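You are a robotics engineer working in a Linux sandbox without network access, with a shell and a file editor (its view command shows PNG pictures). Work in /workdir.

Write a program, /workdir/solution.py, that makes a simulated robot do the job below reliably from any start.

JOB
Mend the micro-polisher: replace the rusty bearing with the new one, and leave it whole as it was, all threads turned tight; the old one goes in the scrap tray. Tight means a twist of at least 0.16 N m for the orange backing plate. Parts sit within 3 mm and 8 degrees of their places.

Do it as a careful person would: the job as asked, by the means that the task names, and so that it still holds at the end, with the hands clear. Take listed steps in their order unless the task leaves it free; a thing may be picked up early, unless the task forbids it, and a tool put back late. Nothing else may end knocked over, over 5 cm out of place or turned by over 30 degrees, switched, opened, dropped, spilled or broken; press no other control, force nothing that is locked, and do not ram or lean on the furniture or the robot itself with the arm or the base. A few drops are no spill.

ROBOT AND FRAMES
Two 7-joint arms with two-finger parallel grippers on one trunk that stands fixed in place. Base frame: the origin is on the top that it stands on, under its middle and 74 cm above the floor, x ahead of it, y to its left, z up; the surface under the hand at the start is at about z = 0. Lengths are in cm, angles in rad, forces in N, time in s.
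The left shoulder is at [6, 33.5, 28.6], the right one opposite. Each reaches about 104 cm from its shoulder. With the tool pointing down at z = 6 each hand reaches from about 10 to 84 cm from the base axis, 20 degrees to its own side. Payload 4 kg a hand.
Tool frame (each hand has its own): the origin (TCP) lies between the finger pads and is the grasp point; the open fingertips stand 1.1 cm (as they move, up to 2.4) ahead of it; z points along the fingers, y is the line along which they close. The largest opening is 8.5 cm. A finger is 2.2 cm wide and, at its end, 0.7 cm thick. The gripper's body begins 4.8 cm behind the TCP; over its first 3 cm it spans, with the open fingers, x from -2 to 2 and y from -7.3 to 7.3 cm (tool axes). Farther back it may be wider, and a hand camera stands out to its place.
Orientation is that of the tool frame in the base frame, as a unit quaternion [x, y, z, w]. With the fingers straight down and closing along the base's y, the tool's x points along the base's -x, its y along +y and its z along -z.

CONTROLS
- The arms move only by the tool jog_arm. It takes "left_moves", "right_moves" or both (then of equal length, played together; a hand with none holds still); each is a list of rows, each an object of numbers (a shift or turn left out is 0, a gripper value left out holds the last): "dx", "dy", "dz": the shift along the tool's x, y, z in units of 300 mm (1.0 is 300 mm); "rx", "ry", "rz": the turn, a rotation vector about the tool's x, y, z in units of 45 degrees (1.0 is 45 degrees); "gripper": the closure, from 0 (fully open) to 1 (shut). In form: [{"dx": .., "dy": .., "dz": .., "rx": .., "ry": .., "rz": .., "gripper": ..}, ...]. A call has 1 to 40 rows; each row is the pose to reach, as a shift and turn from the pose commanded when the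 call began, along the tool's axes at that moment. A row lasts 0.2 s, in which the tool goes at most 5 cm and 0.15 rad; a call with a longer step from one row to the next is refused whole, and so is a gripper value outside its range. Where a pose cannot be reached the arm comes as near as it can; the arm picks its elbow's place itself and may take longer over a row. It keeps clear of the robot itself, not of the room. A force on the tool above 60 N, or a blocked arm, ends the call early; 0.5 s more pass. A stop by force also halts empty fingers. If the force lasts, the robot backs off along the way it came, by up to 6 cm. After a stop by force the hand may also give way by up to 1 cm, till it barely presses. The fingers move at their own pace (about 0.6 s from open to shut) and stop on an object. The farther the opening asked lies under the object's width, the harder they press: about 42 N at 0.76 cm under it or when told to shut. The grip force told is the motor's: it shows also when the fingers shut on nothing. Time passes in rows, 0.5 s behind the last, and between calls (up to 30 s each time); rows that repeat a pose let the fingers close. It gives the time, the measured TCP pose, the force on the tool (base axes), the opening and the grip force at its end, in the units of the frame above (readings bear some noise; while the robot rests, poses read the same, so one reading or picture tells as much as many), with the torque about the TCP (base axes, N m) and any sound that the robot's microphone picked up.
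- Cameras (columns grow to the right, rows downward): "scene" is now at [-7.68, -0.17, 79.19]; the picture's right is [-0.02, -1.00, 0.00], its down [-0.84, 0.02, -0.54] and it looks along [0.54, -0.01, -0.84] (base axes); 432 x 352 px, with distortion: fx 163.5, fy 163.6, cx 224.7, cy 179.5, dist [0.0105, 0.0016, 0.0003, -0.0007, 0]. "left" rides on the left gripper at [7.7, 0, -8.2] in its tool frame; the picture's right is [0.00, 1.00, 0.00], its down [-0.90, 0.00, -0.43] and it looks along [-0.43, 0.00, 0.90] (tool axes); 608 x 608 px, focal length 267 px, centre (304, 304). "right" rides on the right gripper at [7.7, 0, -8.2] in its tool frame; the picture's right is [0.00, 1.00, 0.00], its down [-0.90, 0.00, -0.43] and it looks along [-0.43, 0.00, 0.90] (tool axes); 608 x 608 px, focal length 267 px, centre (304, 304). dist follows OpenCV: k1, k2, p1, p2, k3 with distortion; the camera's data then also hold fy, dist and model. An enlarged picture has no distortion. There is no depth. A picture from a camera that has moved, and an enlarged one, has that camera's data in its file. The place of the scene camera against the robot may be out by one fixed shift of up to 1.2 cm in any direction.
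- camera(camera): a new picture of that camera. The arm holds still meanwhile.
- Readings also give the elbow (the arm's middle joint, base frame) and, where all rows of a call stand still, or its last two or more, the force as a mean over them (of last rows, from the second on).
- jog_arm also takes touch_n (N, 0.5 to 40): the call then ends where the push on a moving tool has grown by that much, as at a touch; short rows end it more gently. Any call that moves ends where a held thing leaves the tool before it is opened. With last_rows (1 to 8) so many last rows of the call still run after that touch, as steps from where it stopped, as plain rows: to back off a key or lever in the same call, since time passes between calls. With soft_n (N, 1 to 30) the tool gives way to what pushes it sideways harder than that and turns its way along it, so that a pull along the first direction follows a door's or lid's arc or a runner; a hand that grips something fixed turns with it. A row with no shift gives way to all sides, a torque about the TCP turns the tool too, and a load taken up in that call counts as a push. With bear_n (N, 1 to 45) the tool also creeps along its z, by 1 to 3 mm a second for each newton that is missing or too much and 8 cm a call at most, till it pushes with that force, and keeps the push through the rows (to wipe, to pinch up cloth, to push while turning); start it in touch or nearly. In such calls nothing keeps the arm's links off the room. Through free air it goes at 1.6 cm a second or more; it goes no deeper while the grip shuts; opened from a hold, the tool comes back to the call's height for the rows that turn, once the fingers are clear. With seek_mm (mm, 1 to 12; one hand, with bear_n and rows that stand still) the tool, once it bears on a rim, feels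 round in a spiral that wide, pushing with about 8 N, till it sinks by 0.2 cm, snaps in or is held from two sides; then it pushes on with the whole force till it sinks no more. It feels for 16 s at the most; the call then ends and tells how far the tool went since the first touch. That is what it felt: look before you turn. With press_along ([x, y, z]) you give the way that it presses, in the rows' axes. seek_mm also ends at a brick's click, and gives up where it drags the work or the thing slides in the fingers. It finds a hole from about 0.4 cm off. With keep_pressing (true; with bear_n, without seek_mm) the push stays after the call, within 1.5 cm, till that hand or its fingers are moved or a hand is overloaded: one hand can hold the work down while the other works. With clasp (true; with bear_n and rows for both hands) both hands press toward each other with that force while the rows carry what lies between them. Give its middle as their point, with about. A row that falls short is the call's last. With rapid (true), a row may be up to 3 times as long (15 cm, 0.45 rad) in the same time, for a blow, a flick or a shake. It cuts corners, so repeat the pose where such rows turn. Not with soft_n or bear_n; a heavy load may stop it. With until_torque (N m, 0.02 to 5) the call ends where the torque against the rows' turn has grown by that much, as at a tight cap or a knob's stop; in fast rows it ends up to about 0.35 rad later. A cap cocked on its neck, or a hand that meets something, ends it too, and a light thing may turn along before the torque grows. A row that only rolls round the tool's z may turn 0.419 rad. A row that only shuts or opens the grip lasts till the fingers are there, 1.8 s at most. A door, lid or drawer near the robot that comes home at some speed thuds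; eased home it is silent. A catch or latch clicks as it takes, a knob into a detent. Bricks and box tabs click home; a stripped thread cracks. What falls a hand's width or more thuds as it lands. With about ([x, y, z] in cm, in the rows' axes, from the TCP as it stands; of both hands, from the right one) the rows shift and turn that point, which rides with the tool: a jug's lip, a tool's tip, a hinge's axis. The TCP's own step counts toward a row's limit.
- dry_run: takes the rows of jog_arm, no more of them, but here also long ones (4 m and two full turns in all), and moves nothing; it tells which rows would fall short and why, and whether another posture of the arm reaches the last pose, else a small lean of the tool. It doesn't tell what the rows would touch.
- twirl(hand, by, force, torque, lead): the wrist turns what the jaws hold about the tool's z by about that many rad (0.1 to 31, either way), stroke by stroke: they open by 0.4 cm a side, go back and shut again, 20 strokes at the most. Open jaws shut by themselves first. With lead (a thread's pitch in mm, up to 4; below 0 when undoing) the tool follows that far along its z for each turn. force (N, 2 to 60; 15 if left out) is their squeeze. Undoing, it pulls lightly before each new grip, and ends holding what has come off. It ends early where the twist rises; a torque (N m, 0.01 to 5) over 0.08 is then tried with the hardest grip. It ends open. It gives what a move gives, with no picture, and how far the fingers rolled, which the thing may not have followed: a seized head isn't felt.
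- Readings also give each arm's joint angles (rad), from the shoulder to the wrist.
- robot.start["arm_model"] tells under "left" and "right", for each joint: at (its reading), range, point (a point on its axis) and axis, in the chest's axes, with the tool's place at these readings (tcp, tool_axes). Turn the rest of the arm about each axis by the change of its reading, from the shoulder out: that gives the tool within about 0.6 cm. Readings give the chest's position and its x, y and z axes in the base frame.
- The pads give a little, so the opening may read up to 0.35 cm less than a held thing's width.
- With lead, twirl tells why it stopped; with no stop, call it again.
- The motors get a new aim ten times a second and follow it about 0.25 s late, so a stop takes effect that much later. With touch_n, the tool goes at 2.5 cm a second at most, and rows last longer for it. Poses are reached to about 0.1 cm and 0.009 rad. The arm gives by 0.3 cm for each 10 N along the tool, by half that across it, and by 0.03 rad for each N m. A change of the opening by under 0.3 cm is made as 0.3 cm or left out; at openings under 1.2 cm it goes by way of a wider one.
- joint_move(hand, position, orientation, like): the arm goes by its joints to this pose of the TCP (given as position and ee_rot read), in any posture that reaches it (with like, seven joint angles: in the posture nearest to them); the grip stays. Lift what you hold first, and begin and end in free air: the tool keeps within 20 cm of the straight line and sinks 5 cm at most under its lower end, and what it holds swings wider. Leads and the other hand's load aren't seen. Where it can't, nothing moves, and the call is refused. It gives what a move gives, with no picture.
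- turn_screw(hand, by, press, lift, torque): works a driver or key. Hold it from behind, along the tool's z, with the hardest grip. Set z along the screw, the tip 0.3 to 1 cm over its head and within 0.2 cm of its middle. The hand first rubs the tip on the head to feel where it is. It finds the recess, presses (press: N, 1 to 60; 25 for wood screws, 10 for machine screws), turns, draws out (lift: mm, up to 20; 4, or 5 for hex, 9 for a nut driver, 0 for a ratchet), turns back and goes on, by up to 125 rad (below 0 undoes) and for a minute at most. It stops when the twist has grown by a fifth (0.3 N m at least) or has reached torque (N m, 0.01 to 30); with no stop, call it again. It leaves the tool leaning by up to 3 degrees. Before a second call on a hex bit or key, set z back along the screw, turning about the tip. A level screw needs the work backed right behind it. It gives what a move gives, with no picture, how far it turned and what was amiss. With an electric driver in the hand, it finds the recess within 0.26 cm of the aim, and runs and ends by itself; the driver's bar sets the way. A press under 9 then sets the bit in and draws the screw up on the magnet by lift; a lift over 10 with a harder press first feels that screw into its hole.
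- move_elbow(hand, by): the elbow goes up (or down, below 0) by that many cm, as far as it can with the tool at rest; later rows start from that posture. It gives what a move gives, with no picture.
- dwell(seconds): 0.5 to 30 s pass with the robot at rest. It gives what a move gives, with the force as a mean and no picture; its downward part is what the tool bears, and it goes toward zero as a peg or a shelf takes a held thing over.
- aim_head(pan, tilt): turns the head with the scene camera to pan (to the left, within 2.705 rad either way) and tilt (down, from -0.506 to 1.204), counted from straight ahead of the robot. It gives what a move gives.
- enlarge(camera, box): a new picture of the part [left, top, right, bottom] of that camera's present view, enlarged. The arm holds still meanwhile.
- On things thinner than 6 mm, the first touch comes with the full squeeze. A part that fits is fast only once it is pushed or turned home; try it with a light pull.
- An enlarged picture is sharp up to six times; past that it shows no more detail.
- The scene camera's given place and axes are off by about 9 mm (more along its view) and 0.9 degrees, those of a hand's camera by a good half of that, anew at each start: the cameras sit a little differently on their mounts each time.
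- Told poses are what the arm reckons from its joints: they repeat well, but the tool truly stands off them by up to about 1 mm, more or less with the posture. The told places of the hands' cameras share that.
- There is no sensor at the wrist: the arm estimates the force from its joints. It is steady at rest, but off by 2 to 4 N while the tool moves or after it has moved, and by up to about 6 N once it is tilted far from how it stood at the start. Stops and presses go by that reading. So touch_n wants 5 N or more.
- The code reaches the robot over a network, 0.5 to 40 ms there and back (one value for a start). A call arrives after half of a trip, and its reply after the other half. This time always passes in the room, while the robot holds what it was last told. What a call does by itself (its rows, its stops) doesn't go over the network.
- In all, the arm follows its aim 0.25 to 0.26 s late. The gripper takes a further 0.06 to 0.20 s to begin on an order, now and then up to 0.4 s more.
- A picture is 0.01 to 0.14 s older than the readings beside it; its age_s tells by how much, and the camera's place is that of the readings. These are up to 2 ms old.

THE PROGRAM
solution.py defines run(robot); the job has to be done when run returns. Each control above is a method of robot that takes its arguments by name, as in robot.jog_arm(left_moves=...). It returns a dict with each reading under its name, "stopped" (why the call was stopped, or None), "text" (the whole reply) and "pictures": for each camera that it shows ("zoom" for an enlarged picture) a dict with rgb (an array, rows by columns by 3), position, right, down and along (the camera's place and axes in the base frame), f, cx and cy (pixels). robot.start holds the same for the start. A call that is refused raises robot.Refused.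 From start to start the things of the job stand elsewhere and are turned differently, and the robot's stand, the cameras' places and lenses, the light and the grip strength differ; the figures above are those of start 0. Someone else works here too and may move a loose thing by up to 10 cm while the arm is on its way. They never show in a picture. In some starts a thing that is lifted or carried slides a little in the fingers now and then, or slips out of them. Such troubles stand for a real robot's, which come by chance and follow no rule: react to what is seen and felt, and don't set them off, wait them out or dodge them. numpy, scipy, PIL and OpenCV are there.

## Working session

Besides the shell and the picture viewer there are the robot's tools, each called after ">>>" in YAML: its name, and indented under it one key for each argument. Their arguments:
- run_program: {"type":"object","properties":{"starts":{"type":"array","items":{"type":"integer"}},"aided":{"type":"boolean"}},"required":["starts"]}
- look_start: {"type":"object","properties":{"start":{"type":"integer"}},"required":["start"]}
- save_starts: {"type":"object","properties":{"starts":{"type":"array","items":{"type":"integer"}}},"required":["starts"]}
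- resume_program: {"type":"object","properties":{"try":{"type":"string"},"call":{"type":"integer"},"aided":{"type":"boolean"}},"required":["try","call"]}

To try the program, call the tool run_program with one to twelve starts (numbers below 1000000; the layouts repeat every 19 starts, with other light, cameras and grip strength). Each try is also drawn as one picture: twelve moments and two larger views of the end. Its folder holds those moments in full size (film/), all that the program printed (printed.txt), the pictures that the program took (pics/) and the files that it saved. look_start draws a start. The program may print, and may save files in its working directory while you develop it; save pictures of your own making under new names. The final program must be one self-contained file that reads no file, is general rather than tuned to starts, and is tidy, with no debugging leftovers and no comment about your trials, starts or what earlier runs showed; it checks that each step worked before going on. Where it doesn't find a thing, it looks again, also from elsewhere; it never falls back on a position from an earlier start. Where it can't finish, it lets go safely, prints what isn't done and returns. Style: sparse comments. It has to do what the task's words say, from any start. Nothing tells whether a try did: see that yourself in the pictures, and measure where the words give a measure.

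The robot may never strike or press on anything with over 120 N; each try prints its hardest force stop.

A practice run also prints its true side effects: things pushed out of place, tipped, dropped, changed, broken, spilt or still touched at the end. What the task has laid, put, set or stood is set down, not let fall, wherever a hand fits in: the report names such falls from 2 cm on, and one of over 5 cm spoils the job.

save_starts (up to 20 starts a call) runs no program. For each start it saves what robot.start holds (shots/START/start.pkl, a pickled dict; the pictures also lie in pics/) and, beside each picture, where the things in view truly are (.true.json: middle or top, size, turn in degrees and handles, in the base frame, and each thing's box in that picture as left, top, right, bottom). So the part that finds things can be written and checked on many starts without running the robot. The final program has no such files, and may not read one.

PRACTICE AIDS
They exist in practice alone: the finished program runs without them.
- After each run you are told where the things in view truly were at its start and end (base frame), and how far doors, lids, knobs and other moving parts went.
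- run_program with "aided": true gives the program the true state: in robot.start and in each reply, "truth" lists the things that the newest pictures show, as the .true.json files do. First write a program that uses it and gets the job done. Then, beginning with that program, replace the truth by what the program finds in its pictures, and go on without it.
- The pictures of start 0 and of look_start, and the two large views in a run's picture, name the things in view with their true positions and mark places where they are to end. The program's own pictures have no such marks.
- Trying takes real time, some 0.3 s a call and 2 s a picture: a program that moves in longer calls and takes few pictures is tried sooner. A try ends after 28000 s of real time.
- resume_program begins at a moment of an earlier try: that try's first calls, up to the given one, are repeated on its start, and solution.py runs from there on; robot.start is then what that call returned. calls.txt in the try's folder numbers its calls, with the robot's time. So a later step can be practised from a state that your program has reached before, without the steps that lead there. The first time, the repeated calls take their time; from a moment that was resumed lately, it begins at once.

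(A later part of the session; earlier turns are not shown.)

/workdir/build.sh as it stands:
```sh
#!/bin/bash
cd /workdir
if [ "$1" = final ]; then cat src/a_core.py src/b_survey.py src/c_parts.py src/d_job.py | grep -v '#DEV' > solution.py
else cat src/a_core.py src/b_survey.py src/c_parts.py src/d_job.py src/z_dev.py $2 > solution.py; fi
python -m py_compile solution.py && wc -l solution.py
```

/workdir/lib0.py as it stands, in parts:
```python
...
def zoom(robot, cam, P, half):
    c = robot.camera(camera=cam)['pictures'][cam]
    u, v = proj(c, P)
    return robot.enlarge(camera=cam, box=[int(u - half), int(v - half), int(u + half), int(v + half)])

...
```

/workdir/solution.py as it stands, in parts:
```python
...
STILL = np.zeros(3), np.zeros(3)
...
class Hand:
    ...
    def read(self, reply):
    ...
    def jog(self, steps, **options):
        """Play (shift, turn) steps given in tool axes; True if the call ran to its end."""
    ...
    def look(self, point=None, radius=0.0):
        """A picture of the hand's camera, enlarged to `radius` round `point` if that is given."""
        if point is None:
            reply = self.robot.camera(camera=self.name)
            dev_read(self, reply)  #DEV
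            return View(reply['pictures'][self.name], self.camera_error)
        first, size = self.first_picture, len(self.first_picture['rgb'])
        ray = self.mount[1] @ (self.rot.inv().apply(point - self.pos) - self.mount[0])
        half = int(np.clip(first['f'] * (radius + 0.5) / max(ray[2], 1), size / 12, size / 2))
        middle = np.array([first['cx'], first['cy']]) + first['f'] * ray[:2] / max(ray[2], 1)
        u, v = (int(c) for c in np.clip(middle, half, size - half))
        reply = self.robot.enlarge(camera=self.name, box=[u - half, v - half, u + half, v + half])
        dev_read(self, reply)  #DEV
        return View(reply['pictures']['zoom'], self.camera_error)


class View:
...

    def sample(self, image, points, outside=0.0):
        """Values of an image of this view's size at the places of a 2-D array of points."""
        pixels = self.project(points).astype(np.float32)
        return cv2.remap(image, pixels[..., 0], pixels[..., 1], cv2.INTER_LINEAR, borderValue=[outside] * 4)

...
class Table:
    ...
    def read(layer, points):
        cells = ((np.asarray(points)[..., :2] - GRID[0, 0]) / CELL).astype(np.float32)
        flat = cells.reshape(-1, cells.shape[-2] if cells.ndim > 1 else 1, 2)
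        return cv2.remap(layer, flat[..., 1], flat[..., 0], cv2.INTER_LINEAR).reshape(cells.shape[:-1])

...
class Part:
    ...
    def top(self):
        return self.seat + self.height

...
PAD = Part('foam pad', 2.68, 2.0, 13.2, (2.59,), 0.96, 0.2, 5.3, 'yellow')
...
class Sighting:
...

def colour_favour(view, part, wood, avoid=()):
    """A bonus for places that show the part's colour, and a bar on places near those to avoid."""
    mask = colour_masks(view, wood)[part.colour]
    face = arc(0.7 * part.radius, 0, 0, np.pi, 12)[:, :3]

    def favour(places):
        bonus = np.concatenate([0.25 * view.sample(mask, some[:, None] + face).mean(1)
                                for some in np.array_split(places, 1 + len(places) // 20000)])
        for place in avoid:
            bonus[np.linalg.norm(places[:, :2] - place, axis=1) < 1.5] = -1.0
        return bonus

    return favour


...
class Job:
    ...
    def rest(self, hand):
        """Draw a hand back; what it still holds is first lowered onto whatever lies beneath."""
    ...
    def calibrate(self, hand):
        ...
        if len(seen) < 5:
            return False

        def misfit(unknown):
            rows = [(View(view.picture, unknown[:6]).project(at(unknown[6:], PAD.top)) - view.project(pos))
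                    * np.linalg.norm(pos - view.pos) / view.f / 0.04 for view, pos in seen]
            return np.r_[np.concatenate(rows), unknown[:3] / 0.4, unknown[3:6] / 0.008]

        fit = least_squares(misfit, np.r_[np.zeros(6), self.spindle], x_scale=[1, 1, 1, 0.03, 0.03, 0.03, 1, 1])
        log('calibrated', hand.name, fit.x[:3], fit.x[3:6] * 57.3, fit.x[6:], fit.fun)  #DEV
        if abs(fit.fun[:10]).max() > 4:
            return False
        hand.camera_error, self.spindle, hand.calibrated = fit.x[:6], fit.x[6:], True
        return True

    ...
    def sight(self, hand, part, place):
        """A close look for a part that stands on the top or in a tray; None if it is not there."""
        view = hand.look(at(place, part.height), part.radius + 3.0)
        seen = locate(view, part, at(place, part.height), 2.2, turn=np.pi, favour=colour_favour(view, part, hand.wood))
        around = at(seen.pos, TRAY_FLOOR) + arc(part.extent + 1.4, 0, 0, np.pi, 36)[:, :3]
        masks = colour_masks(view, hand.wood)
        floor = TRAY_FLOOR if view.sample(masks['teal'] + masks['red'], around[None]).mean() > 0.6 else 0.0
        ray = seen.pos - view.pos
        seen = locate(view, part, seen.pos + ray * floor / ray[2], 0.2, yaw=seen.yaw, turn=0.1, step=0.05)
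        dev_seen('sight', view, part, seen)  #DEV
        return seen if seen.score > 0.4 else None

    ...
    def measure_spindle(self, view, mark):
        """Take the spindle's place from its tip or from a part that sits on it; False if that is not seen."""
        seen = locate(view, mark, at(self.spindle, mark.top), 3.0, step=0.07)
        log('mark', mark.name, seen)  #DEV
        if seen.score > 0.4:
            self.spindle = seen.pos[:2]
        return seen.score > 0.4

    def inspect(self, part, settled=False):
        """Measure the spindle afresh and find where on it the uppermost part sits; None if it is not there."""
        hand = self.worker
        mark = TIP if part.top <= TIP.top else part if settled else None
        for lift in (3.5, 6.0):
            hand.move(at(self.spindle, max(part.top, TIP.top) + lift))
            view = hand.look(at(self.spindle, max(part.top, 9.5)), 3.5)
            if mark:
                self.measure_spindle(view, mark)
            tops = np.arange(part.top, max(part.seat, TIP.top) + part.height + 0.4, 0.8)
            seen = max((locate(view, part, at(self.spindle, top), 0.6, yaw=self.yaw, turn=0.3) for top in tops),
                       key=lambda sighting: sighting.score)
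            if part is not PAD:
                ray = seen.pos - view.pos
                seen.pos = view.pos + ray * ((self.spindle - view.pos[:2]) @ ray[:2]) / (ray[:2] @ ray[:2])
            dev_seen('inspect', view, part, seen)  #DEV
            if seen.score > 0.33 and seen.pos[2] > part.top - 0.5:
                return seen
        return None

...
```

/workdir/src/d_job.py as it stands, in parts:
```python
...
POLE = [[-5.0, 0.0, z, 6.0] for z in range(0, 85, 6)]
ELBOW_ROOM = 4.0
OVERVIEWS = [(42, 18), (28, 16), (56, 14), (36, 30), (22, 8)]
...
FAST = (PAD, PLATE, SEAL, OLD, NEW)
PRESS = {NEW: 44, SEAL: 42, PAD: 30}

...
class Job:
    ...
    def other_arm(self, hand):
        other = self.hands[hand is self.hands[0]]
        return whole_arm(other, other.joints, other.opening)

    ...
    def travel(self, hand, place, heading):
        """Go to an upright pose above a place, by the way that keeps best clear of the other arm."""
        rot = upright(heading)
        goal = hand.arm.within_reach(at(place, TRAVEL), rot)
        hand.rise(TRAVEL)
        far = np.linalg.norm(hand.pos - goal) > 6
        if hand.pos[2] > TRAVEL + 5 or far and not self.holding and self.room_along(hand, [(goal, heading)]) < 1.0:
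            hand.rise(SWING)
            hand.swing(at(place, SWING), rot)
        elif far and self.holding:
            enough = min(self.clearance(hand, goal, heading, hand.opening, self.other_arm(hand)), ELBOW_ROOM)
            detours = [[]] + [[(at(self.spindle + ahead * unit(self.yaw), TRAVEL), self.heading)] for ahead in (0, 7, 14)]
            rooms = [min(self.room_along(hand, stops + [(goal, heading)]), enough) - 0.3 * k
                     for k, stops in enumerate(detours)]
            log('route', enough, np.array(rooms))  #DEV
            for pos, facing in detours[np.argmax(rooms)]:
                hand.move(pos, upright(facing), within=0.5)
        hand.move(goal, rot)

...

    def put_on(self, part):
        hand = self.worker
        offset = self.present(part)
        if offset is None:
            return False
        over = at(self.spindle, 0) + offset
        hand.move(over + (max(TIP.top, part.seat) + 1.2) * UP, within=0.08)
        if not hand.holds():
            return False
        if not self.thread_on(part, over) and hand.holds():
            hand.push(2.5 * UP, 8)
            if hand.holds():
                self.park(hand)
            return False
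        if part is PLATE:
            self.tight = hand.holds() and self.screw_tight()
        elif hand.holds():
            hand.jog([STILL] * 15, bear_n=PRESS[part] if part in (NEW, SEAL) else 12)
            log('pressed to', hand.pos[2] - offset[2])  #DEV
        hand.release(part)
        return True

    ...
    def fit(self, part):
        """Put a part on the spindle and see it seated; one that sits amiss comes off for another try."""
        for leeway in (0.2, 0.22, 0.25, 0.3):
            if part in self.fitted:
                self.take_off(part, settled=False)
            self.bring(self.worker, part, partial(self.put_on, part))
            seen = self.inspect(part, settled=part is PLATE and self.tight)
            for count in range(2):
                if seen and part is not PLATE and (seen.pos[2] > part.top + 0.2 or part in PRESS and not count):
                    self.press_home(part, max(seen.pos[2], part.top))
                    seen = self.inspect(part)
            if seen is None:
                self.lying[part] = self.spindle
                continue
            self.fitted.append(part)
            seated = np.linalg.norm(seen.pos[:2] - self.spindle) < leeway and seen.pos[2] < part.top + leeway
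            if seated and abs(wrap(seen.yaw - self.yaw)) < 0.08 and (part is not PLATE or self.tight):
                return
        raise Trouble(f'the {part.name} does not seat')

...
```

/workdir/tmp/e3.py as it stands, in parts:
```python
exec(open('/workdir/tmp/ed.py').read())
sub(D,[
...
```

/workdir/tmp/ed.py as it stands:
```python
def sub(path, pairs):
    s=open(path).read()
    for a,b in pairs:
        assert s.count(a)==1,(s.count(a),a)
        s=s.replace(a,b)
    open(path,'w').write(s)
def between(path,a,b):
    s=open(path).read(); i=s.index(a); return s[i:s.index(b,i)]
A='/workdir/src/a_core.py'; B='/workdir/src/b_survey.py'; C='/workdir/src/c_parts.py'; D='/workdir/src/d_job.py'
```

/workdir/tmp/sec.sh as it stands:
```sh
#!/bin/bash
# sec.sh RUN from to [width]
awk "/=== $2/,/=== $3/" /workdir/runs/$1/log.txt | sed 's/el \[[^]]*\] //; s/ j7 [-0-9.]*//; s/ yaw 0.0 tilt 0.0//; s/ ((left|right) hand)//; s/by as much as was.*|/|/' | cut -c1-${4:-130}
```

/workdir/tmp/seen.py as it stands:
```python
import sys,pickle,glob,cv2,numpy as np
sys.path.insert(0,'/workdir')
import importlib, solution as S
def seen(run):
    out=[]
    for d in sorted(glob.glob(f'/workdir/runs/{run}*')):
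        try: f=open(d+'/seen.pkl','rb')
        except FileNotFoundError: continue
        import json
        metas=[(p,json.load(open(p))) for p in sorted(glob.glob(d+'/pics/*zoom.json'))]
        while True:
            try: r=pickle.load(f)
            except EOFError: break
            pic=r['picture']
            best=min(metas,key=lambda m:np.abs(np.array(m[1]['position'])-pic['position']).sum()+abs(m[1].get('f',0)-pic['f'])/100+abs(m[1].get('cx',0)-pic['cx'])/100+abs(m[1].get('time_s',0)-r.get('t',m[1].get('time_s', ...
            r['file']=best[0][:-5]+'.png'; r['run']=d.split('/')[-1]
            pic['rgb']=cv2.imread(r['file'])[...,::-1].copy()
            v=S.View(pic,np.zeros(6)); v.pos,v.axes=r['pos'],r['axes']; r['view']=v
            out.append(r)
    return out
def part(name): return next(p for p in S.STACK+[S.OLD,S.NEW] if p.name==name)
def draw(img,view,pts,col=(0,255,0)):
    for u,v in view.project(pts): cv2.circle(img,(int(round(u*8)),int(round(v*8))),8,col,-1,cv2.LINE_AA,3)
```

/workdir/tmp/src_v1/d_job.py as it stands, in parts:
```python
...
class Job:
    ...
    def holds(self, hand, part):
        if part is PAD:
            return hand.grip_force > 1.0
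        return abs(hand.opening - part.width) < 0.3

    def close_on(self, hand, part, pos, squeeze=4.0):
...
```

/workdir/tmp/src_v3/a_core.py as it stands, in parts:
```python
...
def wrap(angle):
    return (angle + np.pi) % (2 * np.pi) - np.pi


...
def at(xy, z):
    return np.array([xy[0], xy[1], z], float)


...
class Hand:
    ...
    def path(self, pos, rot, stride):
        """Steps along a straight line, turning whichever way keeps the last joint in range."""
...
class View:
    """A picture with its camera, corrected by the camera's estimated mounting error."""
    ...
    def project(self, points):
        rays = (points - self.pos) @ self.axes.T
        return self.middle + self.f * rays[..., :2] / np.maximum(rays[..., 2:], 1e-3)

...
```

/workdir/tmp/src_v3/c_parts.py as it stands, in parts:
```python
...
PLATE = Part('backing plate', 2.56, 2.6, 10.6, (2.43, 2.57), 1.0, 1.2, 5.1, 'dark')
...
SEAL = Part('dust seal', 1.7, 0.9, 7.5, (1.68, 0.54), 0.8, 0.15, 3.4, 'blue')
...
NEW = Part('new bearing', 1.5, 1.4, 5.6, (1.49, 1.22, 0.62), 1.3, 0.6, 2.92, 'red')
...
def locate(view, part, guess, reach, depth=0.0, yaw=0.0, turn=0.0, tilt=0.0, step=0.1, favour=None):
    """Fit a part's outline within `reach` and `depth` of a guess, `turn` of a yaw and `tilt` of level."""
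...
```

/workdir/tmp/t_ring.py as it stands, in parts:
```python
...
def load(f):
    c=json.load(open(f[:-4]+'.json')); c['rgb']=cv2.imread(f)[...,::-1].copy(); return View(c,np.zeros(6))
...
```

```bash
cd /workdir && cat > tmp/t_cal.py <<'E'
import sys,json; sys.path.insert(0,'tmp')
from seen import *
from scipy.optimize import least_squares
np.set_printoptions(precision=2,suppress=True,linewidth=200)
def pics(run):
    for f in sorted(glob.glob(f'runs/{run}/pics/*zoom.json'))[:5]:
        p=json.load(open(f)); p['rgb']=cv2.imread(f[:-5]+'.png')[...,::-1].copy(); yield p
for run in sys.argv[1:]:
    rs=[r for r in seen(run) if r['run']==run]; sp=[r for r in rs if r['tag']=='inspect'][0]['seen'][0][:2]
    P=list(pics(run)); sn=[]
    for p in P:
        v=S.View(p,np.zeros(6)); sn.append((v,S.locate(v,S.PAD,S.at(sp,15.2),2.0,depth=0.8).pos))
    print(run,'age %.2f'%P[0]['age_s'])
    for w in (0,1):
        def misfit(u):
            rows=[]
            for v,pos in sn:
                n=S.View(v.picture,u[:6]); c=S.at(u[6:],15.2); d=np.linalg.norm(pos-v.pos)
                rows.append(np.r_[(n.project(c)-v.project(pos))*d/v.f/0.04, w*(np.linalg.norm(c-n.pos)/d-1)/0.006])
            return np.r_[np.concatenate(rows),u[:3]/.4,u[3:6]/.008]
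        fit=least_squares(misfit,np.r_[np.zeros(6),sp],x_scale=[1,1,1,.03,.03,.03,1,1])
        out=[];err=[]
        for r in rs:
            if r['tag'] not in('inspect','sight') or r['seen'][3]<.2 or r['part'][:4] not in('foam','back'): continue
            v=S.View(r['view'].picture,fit.x[:6]); p=part(r['part'])
            a=S.locate(v,p,r['seen'][0],0.5,depth=0.5,step=0.07); z=p.top if r['tag']=='inspect' else p.height
            if len(out)<7: out.append('%s%+.2f'%(r['part'][0]+r['tag'][0],a.pos[2]-z))
        print('  ',w,fit.x[:3],fit.x[3:6]*57.3,'res %.1f'%abs(fit.fun[:15]).max(),fit.fun[2:15:3].round(1) if w else '',' '.join(out))
E
(python tmp/t_cal.py 026_start33 026_start37 026_start29 026_start24 025_start3 > tmp/m1.txt 2>&1 & python tmp/t_cal.py 025_start14 025_start16 025_start18 020_start0 020_start1 020_start11 > tmp/m2.txt 2>&1; wait); cat tmp/m1.txt tmp/m2.txt
```

```text
026_start33 age 0.11
   0 [0.41 0.22 0.5 ] [-0.45 -0.03 -0.72] res 2.1  fi+0.19 fi+0.19 fi+0.19 fi+0.09 bi+0.26 bs+0.35 bi+0.23
   1 [0.41 0.25 0.75] [-0.56  0.   -0.72] res 2.2 [-0.5  0.1  2.2  0.9 -0.3] fi+0.00 fi-0.07 fi-0.07 fi-0.09 bi-0.00 bs+0.07 bi+0.00
026_start37 age 0.02
   0 [0.24 0.31 0.02] [ 0.11 -0.03 -0.16] res 0.4  fi+0.00 fi+0.00 bi+0.06 bs+0.07 bi+0.02 fs+0.00 fi+0.09
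   1 [0.24 0.31 0.01] [ 0.12 -0.02 -0.17] res 0.4 [-0.2  0.2  0.3 -0.4  0.1] fi+0.00 fi+0.00 bi+0.06 bs+0.07 bi+0.02 fs+0.00 fi+0.09
026_start29 age 0.09
   0 [-0.49 -0.02  0.46] [-0.15  0.2  -0.49] res 0.7  fi+0.00 fi+0.00 bi+0.00 bs+0.00 bi+0.00 fs+0.00 fi+0.09
   1 [-0.48 -0.04  0.41] [-0.11  0.21 -0.5 ] res 1.0 [-0.2  0.4  0.1 -0.5 -0.3] fi+0.00 fi+0.00 bi+0.00 bs+0.07 bi+0.00 fs+0.07 fi+0.16
026_start24 age 0.03
   0 [-0.26 -0.41  0.01] [-0.18 -0.06  0.06] res 0.7  fi+0.00 fi+0.00 bi+0.07 bs+0.16 bi+0.07 fs+0.00 fi+0.09
   1 [-0.26 -0.39  0.05] [-0.23 -0.08  0.07] res 0.8 [-0.1 -0.3  0.1  0.2  0.5] fi+0.00 fi+0.00 bi+0.00 bs+0.09 bi+0.00 fs-0.07 fi+0.07
025_start3 age 0.02
   0 [-0.01 -0.16  0.14] [0.41 0.21 0.26] res 0.6  fi-0.07 fi-0.07 bi+0.00 bs+0.00 bi+0.00 fs-0.07 fi+0.07
   1 [ 0.01 -0.19  0.07] [0.51 0.26 0.24] res 0.8 [-0.1  0.   0.8 -0.5 -0.7] fi+0.00 fi+0.00 bi+0.07 bs+0.07 bi+0.07 fs+0.00 fi+0.16
025_start14 age 0.01
   0 [-0.43  0.2  -0.84] [ 0.36 -0.16  0.47] res 0.9  fi-0.16 fi-0.09 bi-0.09
   1 [-0.43  0.18 -0.93] [ 0.43 -0.14  0.46] res 0.9 [-0.1 -0.3  0.  -0.2 -0.2] fi+0.00 fi+0.00 bi+0.06
025_start16 age 0.04
   0 [ 0.21  0.33 -0.27] [0.29 0.07 0.2 ] res 0.3  fi-0.07 fi+0.00 bi+0.00 bs+0.07 bi+0.00 fs+0.00 fi+0.07
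   1 [ 0.21  0.33 -0.29] [0.3  0.07 0.19] res 0.4 [-0.4 -0.   0.1 -0.1  0. ] fi+0.00 fi+0.00 bi+0.07 bs+0.07 bi+0.07 fs+0.00 fi+0.09
025_start18 age 0.04
   0 [-0.32  0.15 -0.88] [-0.31  0.03 -0.02] res 0.5  fi-0.09 fi-0.09 bi-0.02
   1 [-0.32  0.14 -0.91] [-0.28  0.04 -0.03] res 0.5 [-0.1  0.  -0.1  0.2 -0.4] fi-0.07 fi-0.07 bi-0.02
020_start0 age 0.07
   0 [-0.48 -0.05  0.29] [ 0.02 -0.1  -0.29] res 0.6  fi+0.07 fi+0.07 bi+0.09 bs+0.16 bs+0.16 bs+0.09 bi+0.06
   1 [-0.48 -0.03  0.35] [-0.03 -0.1  -0.28] res 0.7 [-0.4 -0.1  0.3  0.7  0. ] fi+0.00 fi+0.00 bi+0.07 bs+0.09 bs+0.09 bs+0.07 bi-0.05
020_start1 age 0.05
   0 [ 0.05 -0.31 -0.33] [ 0.1  -0.25 -0.35] res 0.6  fi+0.01 fi+0.00 bi+0.00 bs+0.09 bi+0.06 fs+0.00 fi-0.01
   1 [ 0.07 -0.33 -0.29] [ 0.16 -0.2  -0.36] res 2.0 [-0.7 -0.4  2.  -0.6  0.1] fi+0.01 fi+0.00 bi+0.00 bs+0.07 bi-0.01 fs-0.07 fi-0.09
020_start11 age 0.04
   0 [-0.19  0.07 -0.03] [-0.11 -0.05  0.08] res 0.3  fi+0.00 fi+0.07 bi+0.07 bs+0.09 bi+0.03 fs+0.00 fi+0.11
   1 [-0.19  0.06 -0.02] [-0.11 -0.05  0.08] res 0.4 [-0.2 -0.2  0.4 -0.2  0.3] fi+0.00 fi+0.00 bi+0.00 bs+0.09 bi+0.03 fs+0.00 fi+0.11
```

```bash
cd /workdir && cat > tmp/e4.py <<'E'
exec(open('/workdir/tmp/ed.py').read())
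sub(A,[
("""        first, size = self.first_picture, len(self.first_picture['rgb'])
""","""        self.jog([STILL])
        first, size = self.first_picture, len(self.first_picture['rgb'])
"""),
('''"""A picture of the hand's camera, enlarged to `radius` round `point` if that is given."""''',
 '''"""A picture of the hand's camera; with a point, one enlarged to `radius` round it and taken at rest."""'''),
("""    def sample(self, image""","""    def onto(self, point, z):
        \"\"\"Where the ray through a point meets a height.\"\"\"
        return self.pos + (point - self.pos) * (z - self.pos[2]) / (point[2] - self.pos[2])

    def sample(self, image"""),
])
sub(C,[
("""def colour_favour(""","""def refine(view, part, seen, z):
    \"\"\"Fit again, forgiving a small error in the distance, and place the result at a known height.\"\"\"
    better = locate(view, part, view.onto(seen.pos, z), 0.2, depth=0.25, yaw=seen.yaw, turn=0.1, step=0.05)
    return replace(better, pos=view.onto(better.pos, z))


def colour_favour("""),
])
sub(D,[
(between(D,"        def misfit(unknown):","        fit = least_squares(misfit"),
"""        def misfit(unknown):
            rows, pad = [], at(unknown[6:], PAD.top)
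            for view, pos in seen:
                corrected, distance = View(view.picture, unknown[:6]), np.linalg.norm(pos - view.pos)
                rows += [*(corrected.project(pad) - view.project(pos)) * distance / view.f / 0.04,
                         (np.linalg.norm(pad - corrected.pos) / distance - 1) / 0.006]
            return np.r_[rows, unknown[:3] / 0.4, unknown[3:6] / 0.008]

"""),
("abs(fit.fun[:10]).max() > 4","abs(fit.fun[:15]).max() > 4"),
("""        ray = seen.pos - view.pos
        seen = locate(view, part, seen.pos + ray * floor / ray[2], 0.2, yaw=seen.yaw, turn=0.1, step=0.05)
""","""        seen = refine(view, part, seen, floor + part.height)
"""),
("""        seen = locate(view, mark, at(self.spindle, mark.top), 3.0, step=0.07)
""","""        seen = refine(view, mark, locate(view, mark, at(self.spindle, mark.top), 3.0, step=0.07), mark.top)
"""),
("""            if part is not PAD:
                ray = seen.pos""","""            if part is PAD:
                seen = refine(view, PAD, seen, PAD.top)
            else:
                ray = seen.pos"""),
("""            ray = seen.pos - view.pos
            seen.pos = view.pos + ray * (top[2] - view.pos[2]) / ray[2]
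""","""            seen.pos = view.onto(seen.pos, top[2])
"""),
])
E
cp solution.py tmp/sol_v4.py; python tmp/e4.py && ./build.sh dev && cat > tmp/t_ref.py <<'E'
import sys,json; sys.path.insert(0,'tmp')
from seen import *
np.set_printoptions(precision=2,suppress=True,linewidth=200)
import collections
T=collections.defaultdict(list)
for run in sys.argv[1:]:
    for r in seen(run):
        if r['run']!=run or r['tag'] not in('inspect','sight'): continue
        v=r['view']; p=part(r['part']) if r['part']!='spindle' else S.TIP; s=S.Sighting(*r['seen'])
        if r['tag']=='sight':
            a=S.refine(v,p,s,s.pos[2]); T['sight',p.name,s.score>.38].append((np.linalg.norm(a.pos-s.pos),s.score,a.score))
        elif p.top<11.7:
            s=S.locate(v,S.TIP,S.at(s.pos,11.6),3.0,step=.07); a=S.refine(v,S.TIP,s,11.6); T['tip','',True].append((np.linalg.norm(a.pos-s.pos),s.score,a.score))
            s=S.locate(v,S.TIP,s.pos,3.0,step=0.07,favour=lambda q:np.where(np.linalg.norm(q[:,:2]-a.pos[:2],axis=1)<0.9,-1.,0.)); a=S.refine(v,S.TIP,s,11.6); T['falsetip','',False].append((np.linalg.norm(a.pos-s.pos),s.score,a.score))
            for q in (S.PAD,S.PLATE):
                s=S.locate(v,q,S.at(r['seen'][0],q.top),.6); a=S.refine(v,q,s,q.top); T['absent',q.name,False].append((0,s.score,a.score))
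        else:
            a=S.refine(v,p,s,p.top); T['insp',p.name,True].append((np.linalg.norm(a.pos-s.pos),s.score,a.score))
            if p is S.PLATE:
                s=S.locate(v,S.PAD,S.at(r['seen'][0],15.2),.6); a=S.refine(v,S.PAD,s,15.2); T['absent on plate','pad',False].append((0,s.score,a.score))
for k,x in sorted(T.items()):
    x=np.array(x); print(k,len(x),'shift mean %.2f max %.2f'%(x[:,0].mean(),x[:,0].max()),'old %.2f..%.2f new %.2f..%.2f'%(x[:,1].min(),x[:,1].max(),x[:,2].min(),x[:,2].max()))
E
python tmp/t_ref.py 026_start33 026_start37 026_start29 026_start24 025_start3 025_start16 020_start0 020_start1 020_start11
```

```text
1403 solution.py
('absent', 'backing plate', False) 117 shift mean 0.00 max 0.00 old 0.02..0.09 new 0.03..0.12
('absent', 'foam pad', False) 117 shift mean 0.00 max 0.00 old 0.02..0.10 new 0.04..0.12
('absent on plate', 'pad', False) 18 shift mean 0.00 max 0.00 old 0.12..0.18 new 0.14..0.20
('falsetip', '', False) 117 shift mean 0.05 max 0.22 old 0.16..0.36 new 0.17..0.37
('insp', 'backing plate', True) 18 shift mean 0.04 max 0.26 old 0.43..0.73 new 0.68..0.73
('insp', 'foam pad', True) 48 shift mean 0.04 max 0.20 old 0.25..0.60 new 0.48..0.64
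('sight', 'backing plate', np.True_) 11 shift mean 0.02 max 0.08 old 0.52..0.75 new 0.74..0.77
('sight', 'bearing cover', np.False_) 1 shift mean 0.02 max 0.02 old 0.05..0.05 new 0.05..0.05
('sight', 'bearing cover', np.True_) 10 shift mean 0.01 max 0.03 old 0.58..0.76 new 0.67..0.78
('sight', 'counterweight', np.True_) 9 shift mean 0.01 max 0.02 old 0.53..0.78 new 0.60..0.79
('sight', 'dust seal', np.True_) 9 shift mean 0.00 max 0.02 old 0.65..0.76 new 0.65..0.76
('sight', 'foam pad', np.True_) 11 shift mean 0.02 max 0.06 old 0.41..0.66 new 0.62..0.66
('sight', 'new bearing', np.True_) 13 shift mean 0.01 max 0.04 old 0.53..0.69 new 0.54..0.71
('sight', 'rusty bearing', np.True_) 11 shift mean 0.01 max 0.04 old 0.46..0.62 new 0.50..0.63
('sight', 'spacer', np.True_) 9 shift mean 0.01 max 0.02 old 0.59..0.70 new 0.60..0.72
('tip', '', True) 117 shift mean 0.01 max 0.04 old 0.48..0.78 new 0.50..0.79
```

```bash
cd /workdir && cat > tmp/e5.py <<'E'
exec(open('/workdir/tmp/ed.py').read())
sub(D,[
("PRESS = {NEW: 44, SEAL: 42, PAD: 30}","PUSH = {NEW: 44, SEAL: 42, PAD: 6}\nPRESS = {NEW: 44, SEAL: 42, PAD: 30}"),
("bear_n=PRESS[part] if part in (NEW, SEAL) else 12)","bear_n=PUSH.get(part, 12))"),
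("    def put_on(self, part):\n","    def put_on(self, part, correction):\n"),
("        over = at(self.spindle, 0) + offset\n","        over = at(self.spindle + correction, 0) + offset\n"),
("""        for leeway in (0.2, 0.22, 0.25, 0.3):
""","""        correction = np.zeros(2)
        for leeway in (0.2, 0.22, 0.25, 0.3):
"""),
("partial(self.put_on, part))","partial(self.put_on, part, correction))"),
("""            seated = np.linalg.norm(seen.pos[:2] - self.spindle) < leeway and seen.pos[2] < part.top + leeway
            if seated and abs(wrap(seen.yaw - self.yaw)) < 0.08 and (part is not PLATE or self.tight):
                return
""","""            miss = seen.pos[:2] - self.spindle
            seated = np.linalg.norm(miss) < leeway and seen.pos[2] < part.top + leeway
            if seated and abs(wrap(seen.yaw - self.yaw)) < 0.08 and (part is not PLATE or self.tight):
                return
            if part is PAD:
                correction = np.clip(correction - miss, -0.12, 0.12)
"""),
("ELBOW_ROOM = 4.0","BERTH = 4.0"),("self.other_arm(hand)), ELBOW_ROOM)","self.other_arm(hand)), BERTH)"),
])
E
python tmp/e5.py && ./build.sh dev && (timeout 280 python tmp/mock.py 11 3 0.2 0.05 & timeout 280 python tmp/mock.py 16 3 0.2 0.05; wait); tmp/sec.sh 026_start24 "fit the backing" "fit the foam" 128 | grep -v "^#" | tail -32 | cut -c1-110; grep -h "TEXT" runs/026*/log.txt | sort | uniq -c
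```

```text
1408 solution.py
11 3 OK t 789 calls 529 moves 4 slips 0 [('reach', 'left', array([29.5, 32.3,  6.9]), np.float64(1.4)), ('reach', 'left', array([29.4, 32.3,  2.6]), np.float64(2.3)), ('reach', 'left', array([29.4, 32.3,  2.5]), np.float64(2.3)), ('reach', 'left', array([29.4, 32.3,  2.5]), np.float64(2.3))]
16 3 OK t 817 calls 540 moves 2 slips 1 []
 451 r 772 n15 until=0.45 -> [49.09 -7.98 14.1 ] h-0.56 F[ 7.4 -7.7  1.4] T0.02 op 5.11/38  | z7.45 F38
 452 r 774 grip 6.4 -> [49.08 -7.99 14.13] h-0.56 F[1.8 0.  2.8] T-0.01 op 6.47/0  | z7.45 F39
 453 r 777 n16 -> [48.45 -7.18 14.15] h1.65 F[-0.9 -1.6  0.3] T-0.09 op 6.47/0  | z7.45 F38
 454 r 778 n1 -> [48.72 -7.62 14.18] h1.65 F[0.4 0.1 1.3] T0.17 op 6.47/0  | z7.45 F39
 455 r 779 grip 0.0 -> [48.75 -7.64 14.13] h1.64 F[ 1.8 -0.2  0.4] T-0.01 op 5.08/39  | z7.45 F38
 456 r 783 n15 until=0.45 -> [48.95 -7.91 14.09] h-0.57 F[ 4.3 -2.9  0.7] T-0.03 op 5.08/39  | z7.45 F38
 457 r 784 grip 6.4 -> [48.94 -7.91 14.12] h-0.57 F[0.7 1.5 1. ] T-0.07 op 6.44/0  | z7.45 F39
 458 r 788 n16 -> [48.56 -7.38 14.17] h1.65 F[ 0.6 -0.4  1.6] T-0.06 op 6.44/0  | z7.45 F38
 459 r 789 n1 -> [48.8  -7.62 14.06] h1.65 F[ 0.8 -1.   0.5] T-0.08 op 6.44/0  | z7.45 F38
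 460 r 790 grip 0.0 -> [48.78 -7.64 14.09] h1.65 F[ 0.3 -0.7  0.4] T-0.12 op 5.08/39  | z7.45 F38
 461 r 796 n22 until=0.45 -> [48.95 -7.94 14.04] h-0.56 F[ 1.8 -5.8 -0.1] T0.06 op 5.08/39  | z7.45 F39
 462 r 798 grip 6.4 -> [48.94 -7.95 14.07] h-0.56 F[ 0.   0.7 -0.6] T0.07 op 6.44/0  | z7.45 F39
 463 r 802 n16 -> [48.6  -7.37 14.12] h1.65 F[ 1.4 -0.5  1.1] T0.07 op 6.44/0  | z7.44 F38
 464 r 802 n1 -> [48.85 -7.61 14.17] h1.65 F[ 1.7 -0.4 -0.3] T-0.09 op 6.44/0  | z7.44 F38
 465 r 804 grip 0.0 -> [48.79 -7.61 14.18] h1.65 F[0.6 0.2 3.6] T-0.15 op 5.08/38  | z7.44 F38
 466 r 810 n22 until=0.45 -> [48.99 -7.94 14.14] h-0.56 F[ 2.6 -5.3  2.7] T-0.02 op 5.08/38  | z7.44 F38
 467 r 812 grip 6.4 -> [48.99 -7.95 14.17] h-0.56 F[ 1.1 -0.3  0. ] T-0.01 op 6.44/0  | z7.44 F38
 468 r 816 n16 -> [48.66 -7.35 14.06] h1.65 F[ 0.3 -0.7  0.5] T0.08 op 6.44/0  | z7.44 F38
 469 r 816 n1 -> [48.75 -7.65 14.2 ] h1.65 F[ 1.7 -0.3  1.1] T-0.13 op 6.44/0  | z7.44 F38
 470 r 818 grip 0.0 -> [48.78 -7.64 14.22] h1.64 F[ 1.1 -0.3 -0.5] T0.00 op 5.11/38  | z7.44 F38
 471 r 821 n22 until=0.45 -> [48.92 -7.73 14.2 ] h0.73 F[ 2.3 -0.8  2.2] T0.04 op 5.11/39 row 10 (right hand):
 472 l 822 n3 -> [40.3  -6.35  7.51] h3.04 F[-3.8  1.4  2.7] T0.25 op 2.27/1 
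 473 l 824 n5 -> [40.3  -6.37  7.48] h3.05 F[-6.3  4.5 21.2] T0.31 op 2.31/3 
 474 l 825 n5 -> [40.29 -6.35  7.46] h3.05 F[-7.3  6.1 35. ] T0.27 op 2.45/6 
 475 l 827 n5 -> [40.29 -6.33  7.45] h3.05 F[-4.6  5.1 37.7] T0.25 op 2.48/7 
 476 l 828 n5 -> [40.28 -6.33  7.45] h3.06 F[-3.5  5.8 41.8] T0.21 op 2.48/7 
 477 l 830 n5 -> [40.29 -6.32  7.44] h3.05 F[-3.3  4.5 41.3] T0.22 op 2.52/8 
 478 r 830 n1 -> [48.92 -7.74 14.2 ] h0.73 F[ 2.3 -1.1  1.7] T0.45 op 5.11/38  | z7.44 F41
 479 r 831 n1 -> [48.92 -7.74 14.2 ] h0.73 F[ 2.6 -1.3  1.7] T1.07 op 5.11/39  | z7.44 F41
 480 r 832 grip 6.7 -> [48.9  -7.71 14.17] h0.69 F[ 1.5 -1.   2. ] T-0.15 op 6.68/0  | z7.44 F41
 481 r 833 n1 -> [48.83 -7.63 16.74] h0.69 F[ 0.5 -1.5  0. ] T-0.16 op 6.68/0  | z7.44 F41
 482 r 834 n1 -> [48.73 -7.64 16.65] h0.73 F[ 0.  -0.6  1. ] T-0.19 op 6.68/0  | z7.44 F41
```

>>> run_program:
  starts: [40,44,47,51]

```text
start 40: the program ran to its end; ended at 711 s after 406 calls; force stops 0; side effects: none; picture: runs/027_start40/film.png
truly, at the start (base frame, cm): micro-polisher middle [44.6, 8.1, 5.8], turned -128.0 degrees; new bearing middle [18.4, 6.2, 1.1], turned -163.0 degrees; bearing cover middle [38.5, 0.4, 6.8], turned -128.0 degrees; blue dust seal middle [38.5, 0.4, 8.0], turned -128.0 degrees; brass counterweight middle [38.2, 0.0, 9.0], turned -128.0 degrees; white spacer middle [38.5, 0.4, 10.0], turned -128.0 degrees; orange backing plate middle [38.5, 0.4, 11.9], turned -128.0 degrees; yellow foam pad middle [38.5, 0.4, 14.2], turned -128.0 degrees; scrap tray top [12.2, -10.3, 0.4], turned 176.0 degrees; polisher leaflet middle [41.2, -28.2, 13.3], turned -180.0 degrees; garage door section middle [28.9, -57.6, 42.7], turned to -0.0 degrees (shut 0.0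, open 95.0)
truly, at the end (base frame, cm): micro-polisher middle [44.8, 8.0, 5.8], turned -128.0 degrees; new bearing middle [18.4, 6.2, 1.1], turned -163.0 degrees; bearing cover middle [25.9, -1.9, 0.7], turned -128.0 degrees; blue dust seal middle [60.9, -9.9, 0.5], turned -143.0 degrees; brass counterweight middle [54.9, -2.8, 0.6], turned -135.0 degrees; white spacer middle [38.0, -10.0, 0.5], turned -128.0 degrees; orange backing plate middle [30.1, -9.0, 1.3], turned 159.0 degrees; yellow foam pad middle [46.0, -8.0, 1.0], turned -128.0 degrees; rusty bearing middle [38.6, 0.2, 11.4], turned -128.0 degrees; scrap tray top [12.2, -10.3, 0.4], turned 176.0 degrees; garage door section middle [28.9, -57.6, 42.7], turned to -0.0 degrees (shut 0.0, open 95.0)
truly, parts that move: garage door section turns from 0 (shut) to 95 (open) degrees: -0 at the start, -0 to -0 on the way, -0 at the end; garage door section turns from 0 (shut) to 95 (open) degrees: -0 at the start, -0 to -0 on the way, -0 at the end; garage door section turns from 0 (shut) to 95 (open) degrees: 0 at the start, 0 to 0 on the way, 0 at the end
Stopped: the rusty bearing could not be brought to its place. Not done: take off the rusty bearing; fit the new bearing; fit the bearing cover; fit the dust seal; fit the counterweight; fit the spacer; fit the backing plate; fit the foam pad; leave the rusty bearing in the scrap tray, hands clear.

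start 44: the program ran to its end; ended at 682 s after 386 calls; force stops 0; side effects: none; picture: runs/027_start44/film.png
truly, at the start (base frame, cm): micro-polisher middle [33.4, -2.2, 5.8], turned 10.0 degrees; new bearing middle [58.0, -5.0, 1.1], turned 13.0 degrees; bearing cover middle [43.1, -0.5, 6.8], turned 10.0 degrees; blue dust seal middle [43.1, -0.5, 8.0], turned 10.0 degrees; brass counterweight middle [43.6, -0.4, 9.0], turned 10.0 degrees; white spacer middle [43.1, -0.5, 10.0], turned 10.0 degrees; orange backing plate middle [43.1, -0.5, 11.9], turned 10.0 degrees; yellow foam pad middle [43.1, -0.5, 14.2], turned 10.0 degrees; scrap tray top [68.4, 8.4, 0.4], turned -3.0 degrees; polisher leaflet middle [48.4, 31.2, 13.3], turned 2.0 degrees; teal parts tray middle [58.0, -5.0, 0.6], turned 13.0 degrees
truly, at the end (base frame, cm): micro-polisher middle [33.6, -2.0, 5.8], turned 11.0 degrees; new bearing middle [58.0, -5.0, 1.1], turned 13.0 degrees; bearing cover middle [25.1, 12.0, 0.7], turned 11.0 degrees; blue dust seal middle [48.1, -9.0, 0.5], turned 11.0 degrees; brass counterweight middle [41.1, -14.7, 0.6], turned 10.0 degrees; white spacer middle [55.2, 7.3, 0.5], turned 10.0 degrees; orange backing plate middle [35.0, 10.8, 1.3], turned 98.0 degrees; yellow foam pad middle [46.1, 10.0, 1.0], turned 10.0 degrees; rusty bearing middle [43.2, -0.2, 11.1], turned 8.0 degrees; scrap tray top [68.4, 8.4, 0.4], turned -3.0 degrees; garage door section middle [51.1, 57.6, 42.7], turned to -0.0 degrees (shut 0.0, open 95.0); garage door section middle [51.0, 58.3, 88.5], turned to 0.0 degrees (shut 0.0, open 95.0)
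truly, parts that move: garage door section turns from 0 (shut) to 95 (open) degrees: -0 at the start, -0 to -0 on the way, -0 at the end; garage door section turns from 0 (shut) to 95 (open) degrees: -0 at the start, -0 to -0 on the way, -0 at the end; garage door section turns from 0 (shut) to 95 (open) degrees: 0 at the start, 0 to 0 on the way, 0 at the end
Stopped: the rusty bearing could not be brought to its place. Not done: take off the rusty bearing; fit the new bearing; fit the bearing cover; fit the dust seal; fit the counterweight; fit the spacer; fit the backing plate; fit the foam pad; leave the rusty bearing in the scrap tray, hands clear.

start 47: the program ran to its end; ended at 986 s after 610 calls; force stops 0; side effects: none; picture: runs/027_start47/film.png
truly, at the start (base frame, cm): micro-polisher middle [26.0, -0.4, 5.8], turned -42.0 degrees; new bearing middle [63.9, -7.6, 1.1], turned 1.0 degrees; bearing cover middle [33.3, -6.9, 6.8], turned -42.0 degrees; blue dust seal middle [33.3, -6.9, 8.0], turned -42.0 degrees; brass counterweight middle [33.7, -7.2, 9.0], turned -42.0 degrees; orange backing plate middle [33.3, -6.9, 11.9], turned -42.0 degrees; yellow foam pad middle [33.3, -6.9, 14.2], turned -42.0 degrees; scrap tray top [66.8, 8.0, 0.4], turned 12.0 degrees; polisher leaflet middle [48.6, 29.9, 13.3], turned 0.0 degrees
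truly, at the end (base frame, cm): micro-polisher middle [26.1, -0.7, 5.8], turned -42.0 degrees; bearing cover middle [33.4, -7.2, 6.8], turned -39.0 degrees; yellow foam pad middle [33.4, -7.3, 14.2], turned -38.0 degrees; rusty bearing middle [67.0, 8.4, 1.1], turned -39.0 degrees; scrap tray top [66.8, 8.0, 0.4], turned 12.0 degrees; garage door section middle [51.1, 57.6, 42.7], turned to -0.0 degrees (shut 0.0, open 95.0); garage door section middle [51.0, 58.3, 88.5], turned to -0.0 degrees (shut 0.0, open 95.0)
truly, parts that move: garage door section turns from 0 (shut) to 95 (open) degrees: -0 at the start, -0 to -0 on the way, -0 at the end; garage door section turns from 0 (shut) to 95 (open) degrees: -0 at the start, -0 to -0 on the way, -0 at the end; garage door section turns from 0 (shut) to 95 (open) degrees: -0 at the start, -0 to -0 on the way, -0 at the end

start 51: the program ran to its end; ended at 996 s after 598 calls; force stops 0; side effects: none; picture: runs/027_start51/film.png
truly, at the start (base frame, cm): micro-polisher middle [40.5, 0.4, 5.8], turned 142.0 degrees; new bearing middle [15.3, 4.3, 1.1], turned -154.0 degrees; bearing cover middle [32.8, 6.4, 6.8], turned 142.0 degrees; blue dust seal middle [32.8, 6.4, 8.0], turned 142.0 degrees; brass counterweight middle [32.4, 6.8, 9.0], turned 142.0 degrees; white spacer middle [32.8, 6.4, 10.0], turned 142.0 degrees; orange backing plate middle [32.8, 6.4, 11.9], turned 142.0 degrees; yellow foam pad middle [32.8, 6.4, 14.2], turned 142.0 degrees; scrap tray top [15.0, -10.0, 0.4], turned -180.0 degrees; polisher leaflet middle [46.7, -29.2, 13.3], turned -171.0 degrees; scrap tray middle [15.0, -10.0, 1.2], turned -180.0 degrees
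truly, at the end (base frame, cm): micro-polisher middle [40.8, 0.8, 5.8], turned 141.0 degrees; new bearing middle [33.2, 6.9, 6.3], turned -174.0 degrees; bearing cover middle [33.2, 6.9, 6.8], turned 148.0 degrees; blue dust seal middle [33.2, 6.9, 8.0], turned 148.0 degrees; brass counterweight middle [32.7, 7.2, 9.0], turned 142.0 degrees; white spacer middle [33.2, 7.0, 10.0], turned 157.0 degrees; orange backing plate middle [33.2, 6.9, 11.9], turned -115.0 degrees; yellow foam pad middle [33.2, 6.9, 14.2], turned 148.0 degrees; rusty bearing middle [15.0, -9.8, 1.1], turned 132.0 degrees; scrap tray top [15.0, -10.0, 0.4], turned -180.0 degrees; garage door section middle [28.9, -57.6, 42.7], turned to -0.0 degrees (shut 0.0, open 95.0)
truly, parts that move: garage door section turns from 0 (shut) to 95 (open) degrees: -0 at the start, -0 to -0 on the way, -0 at the end
```

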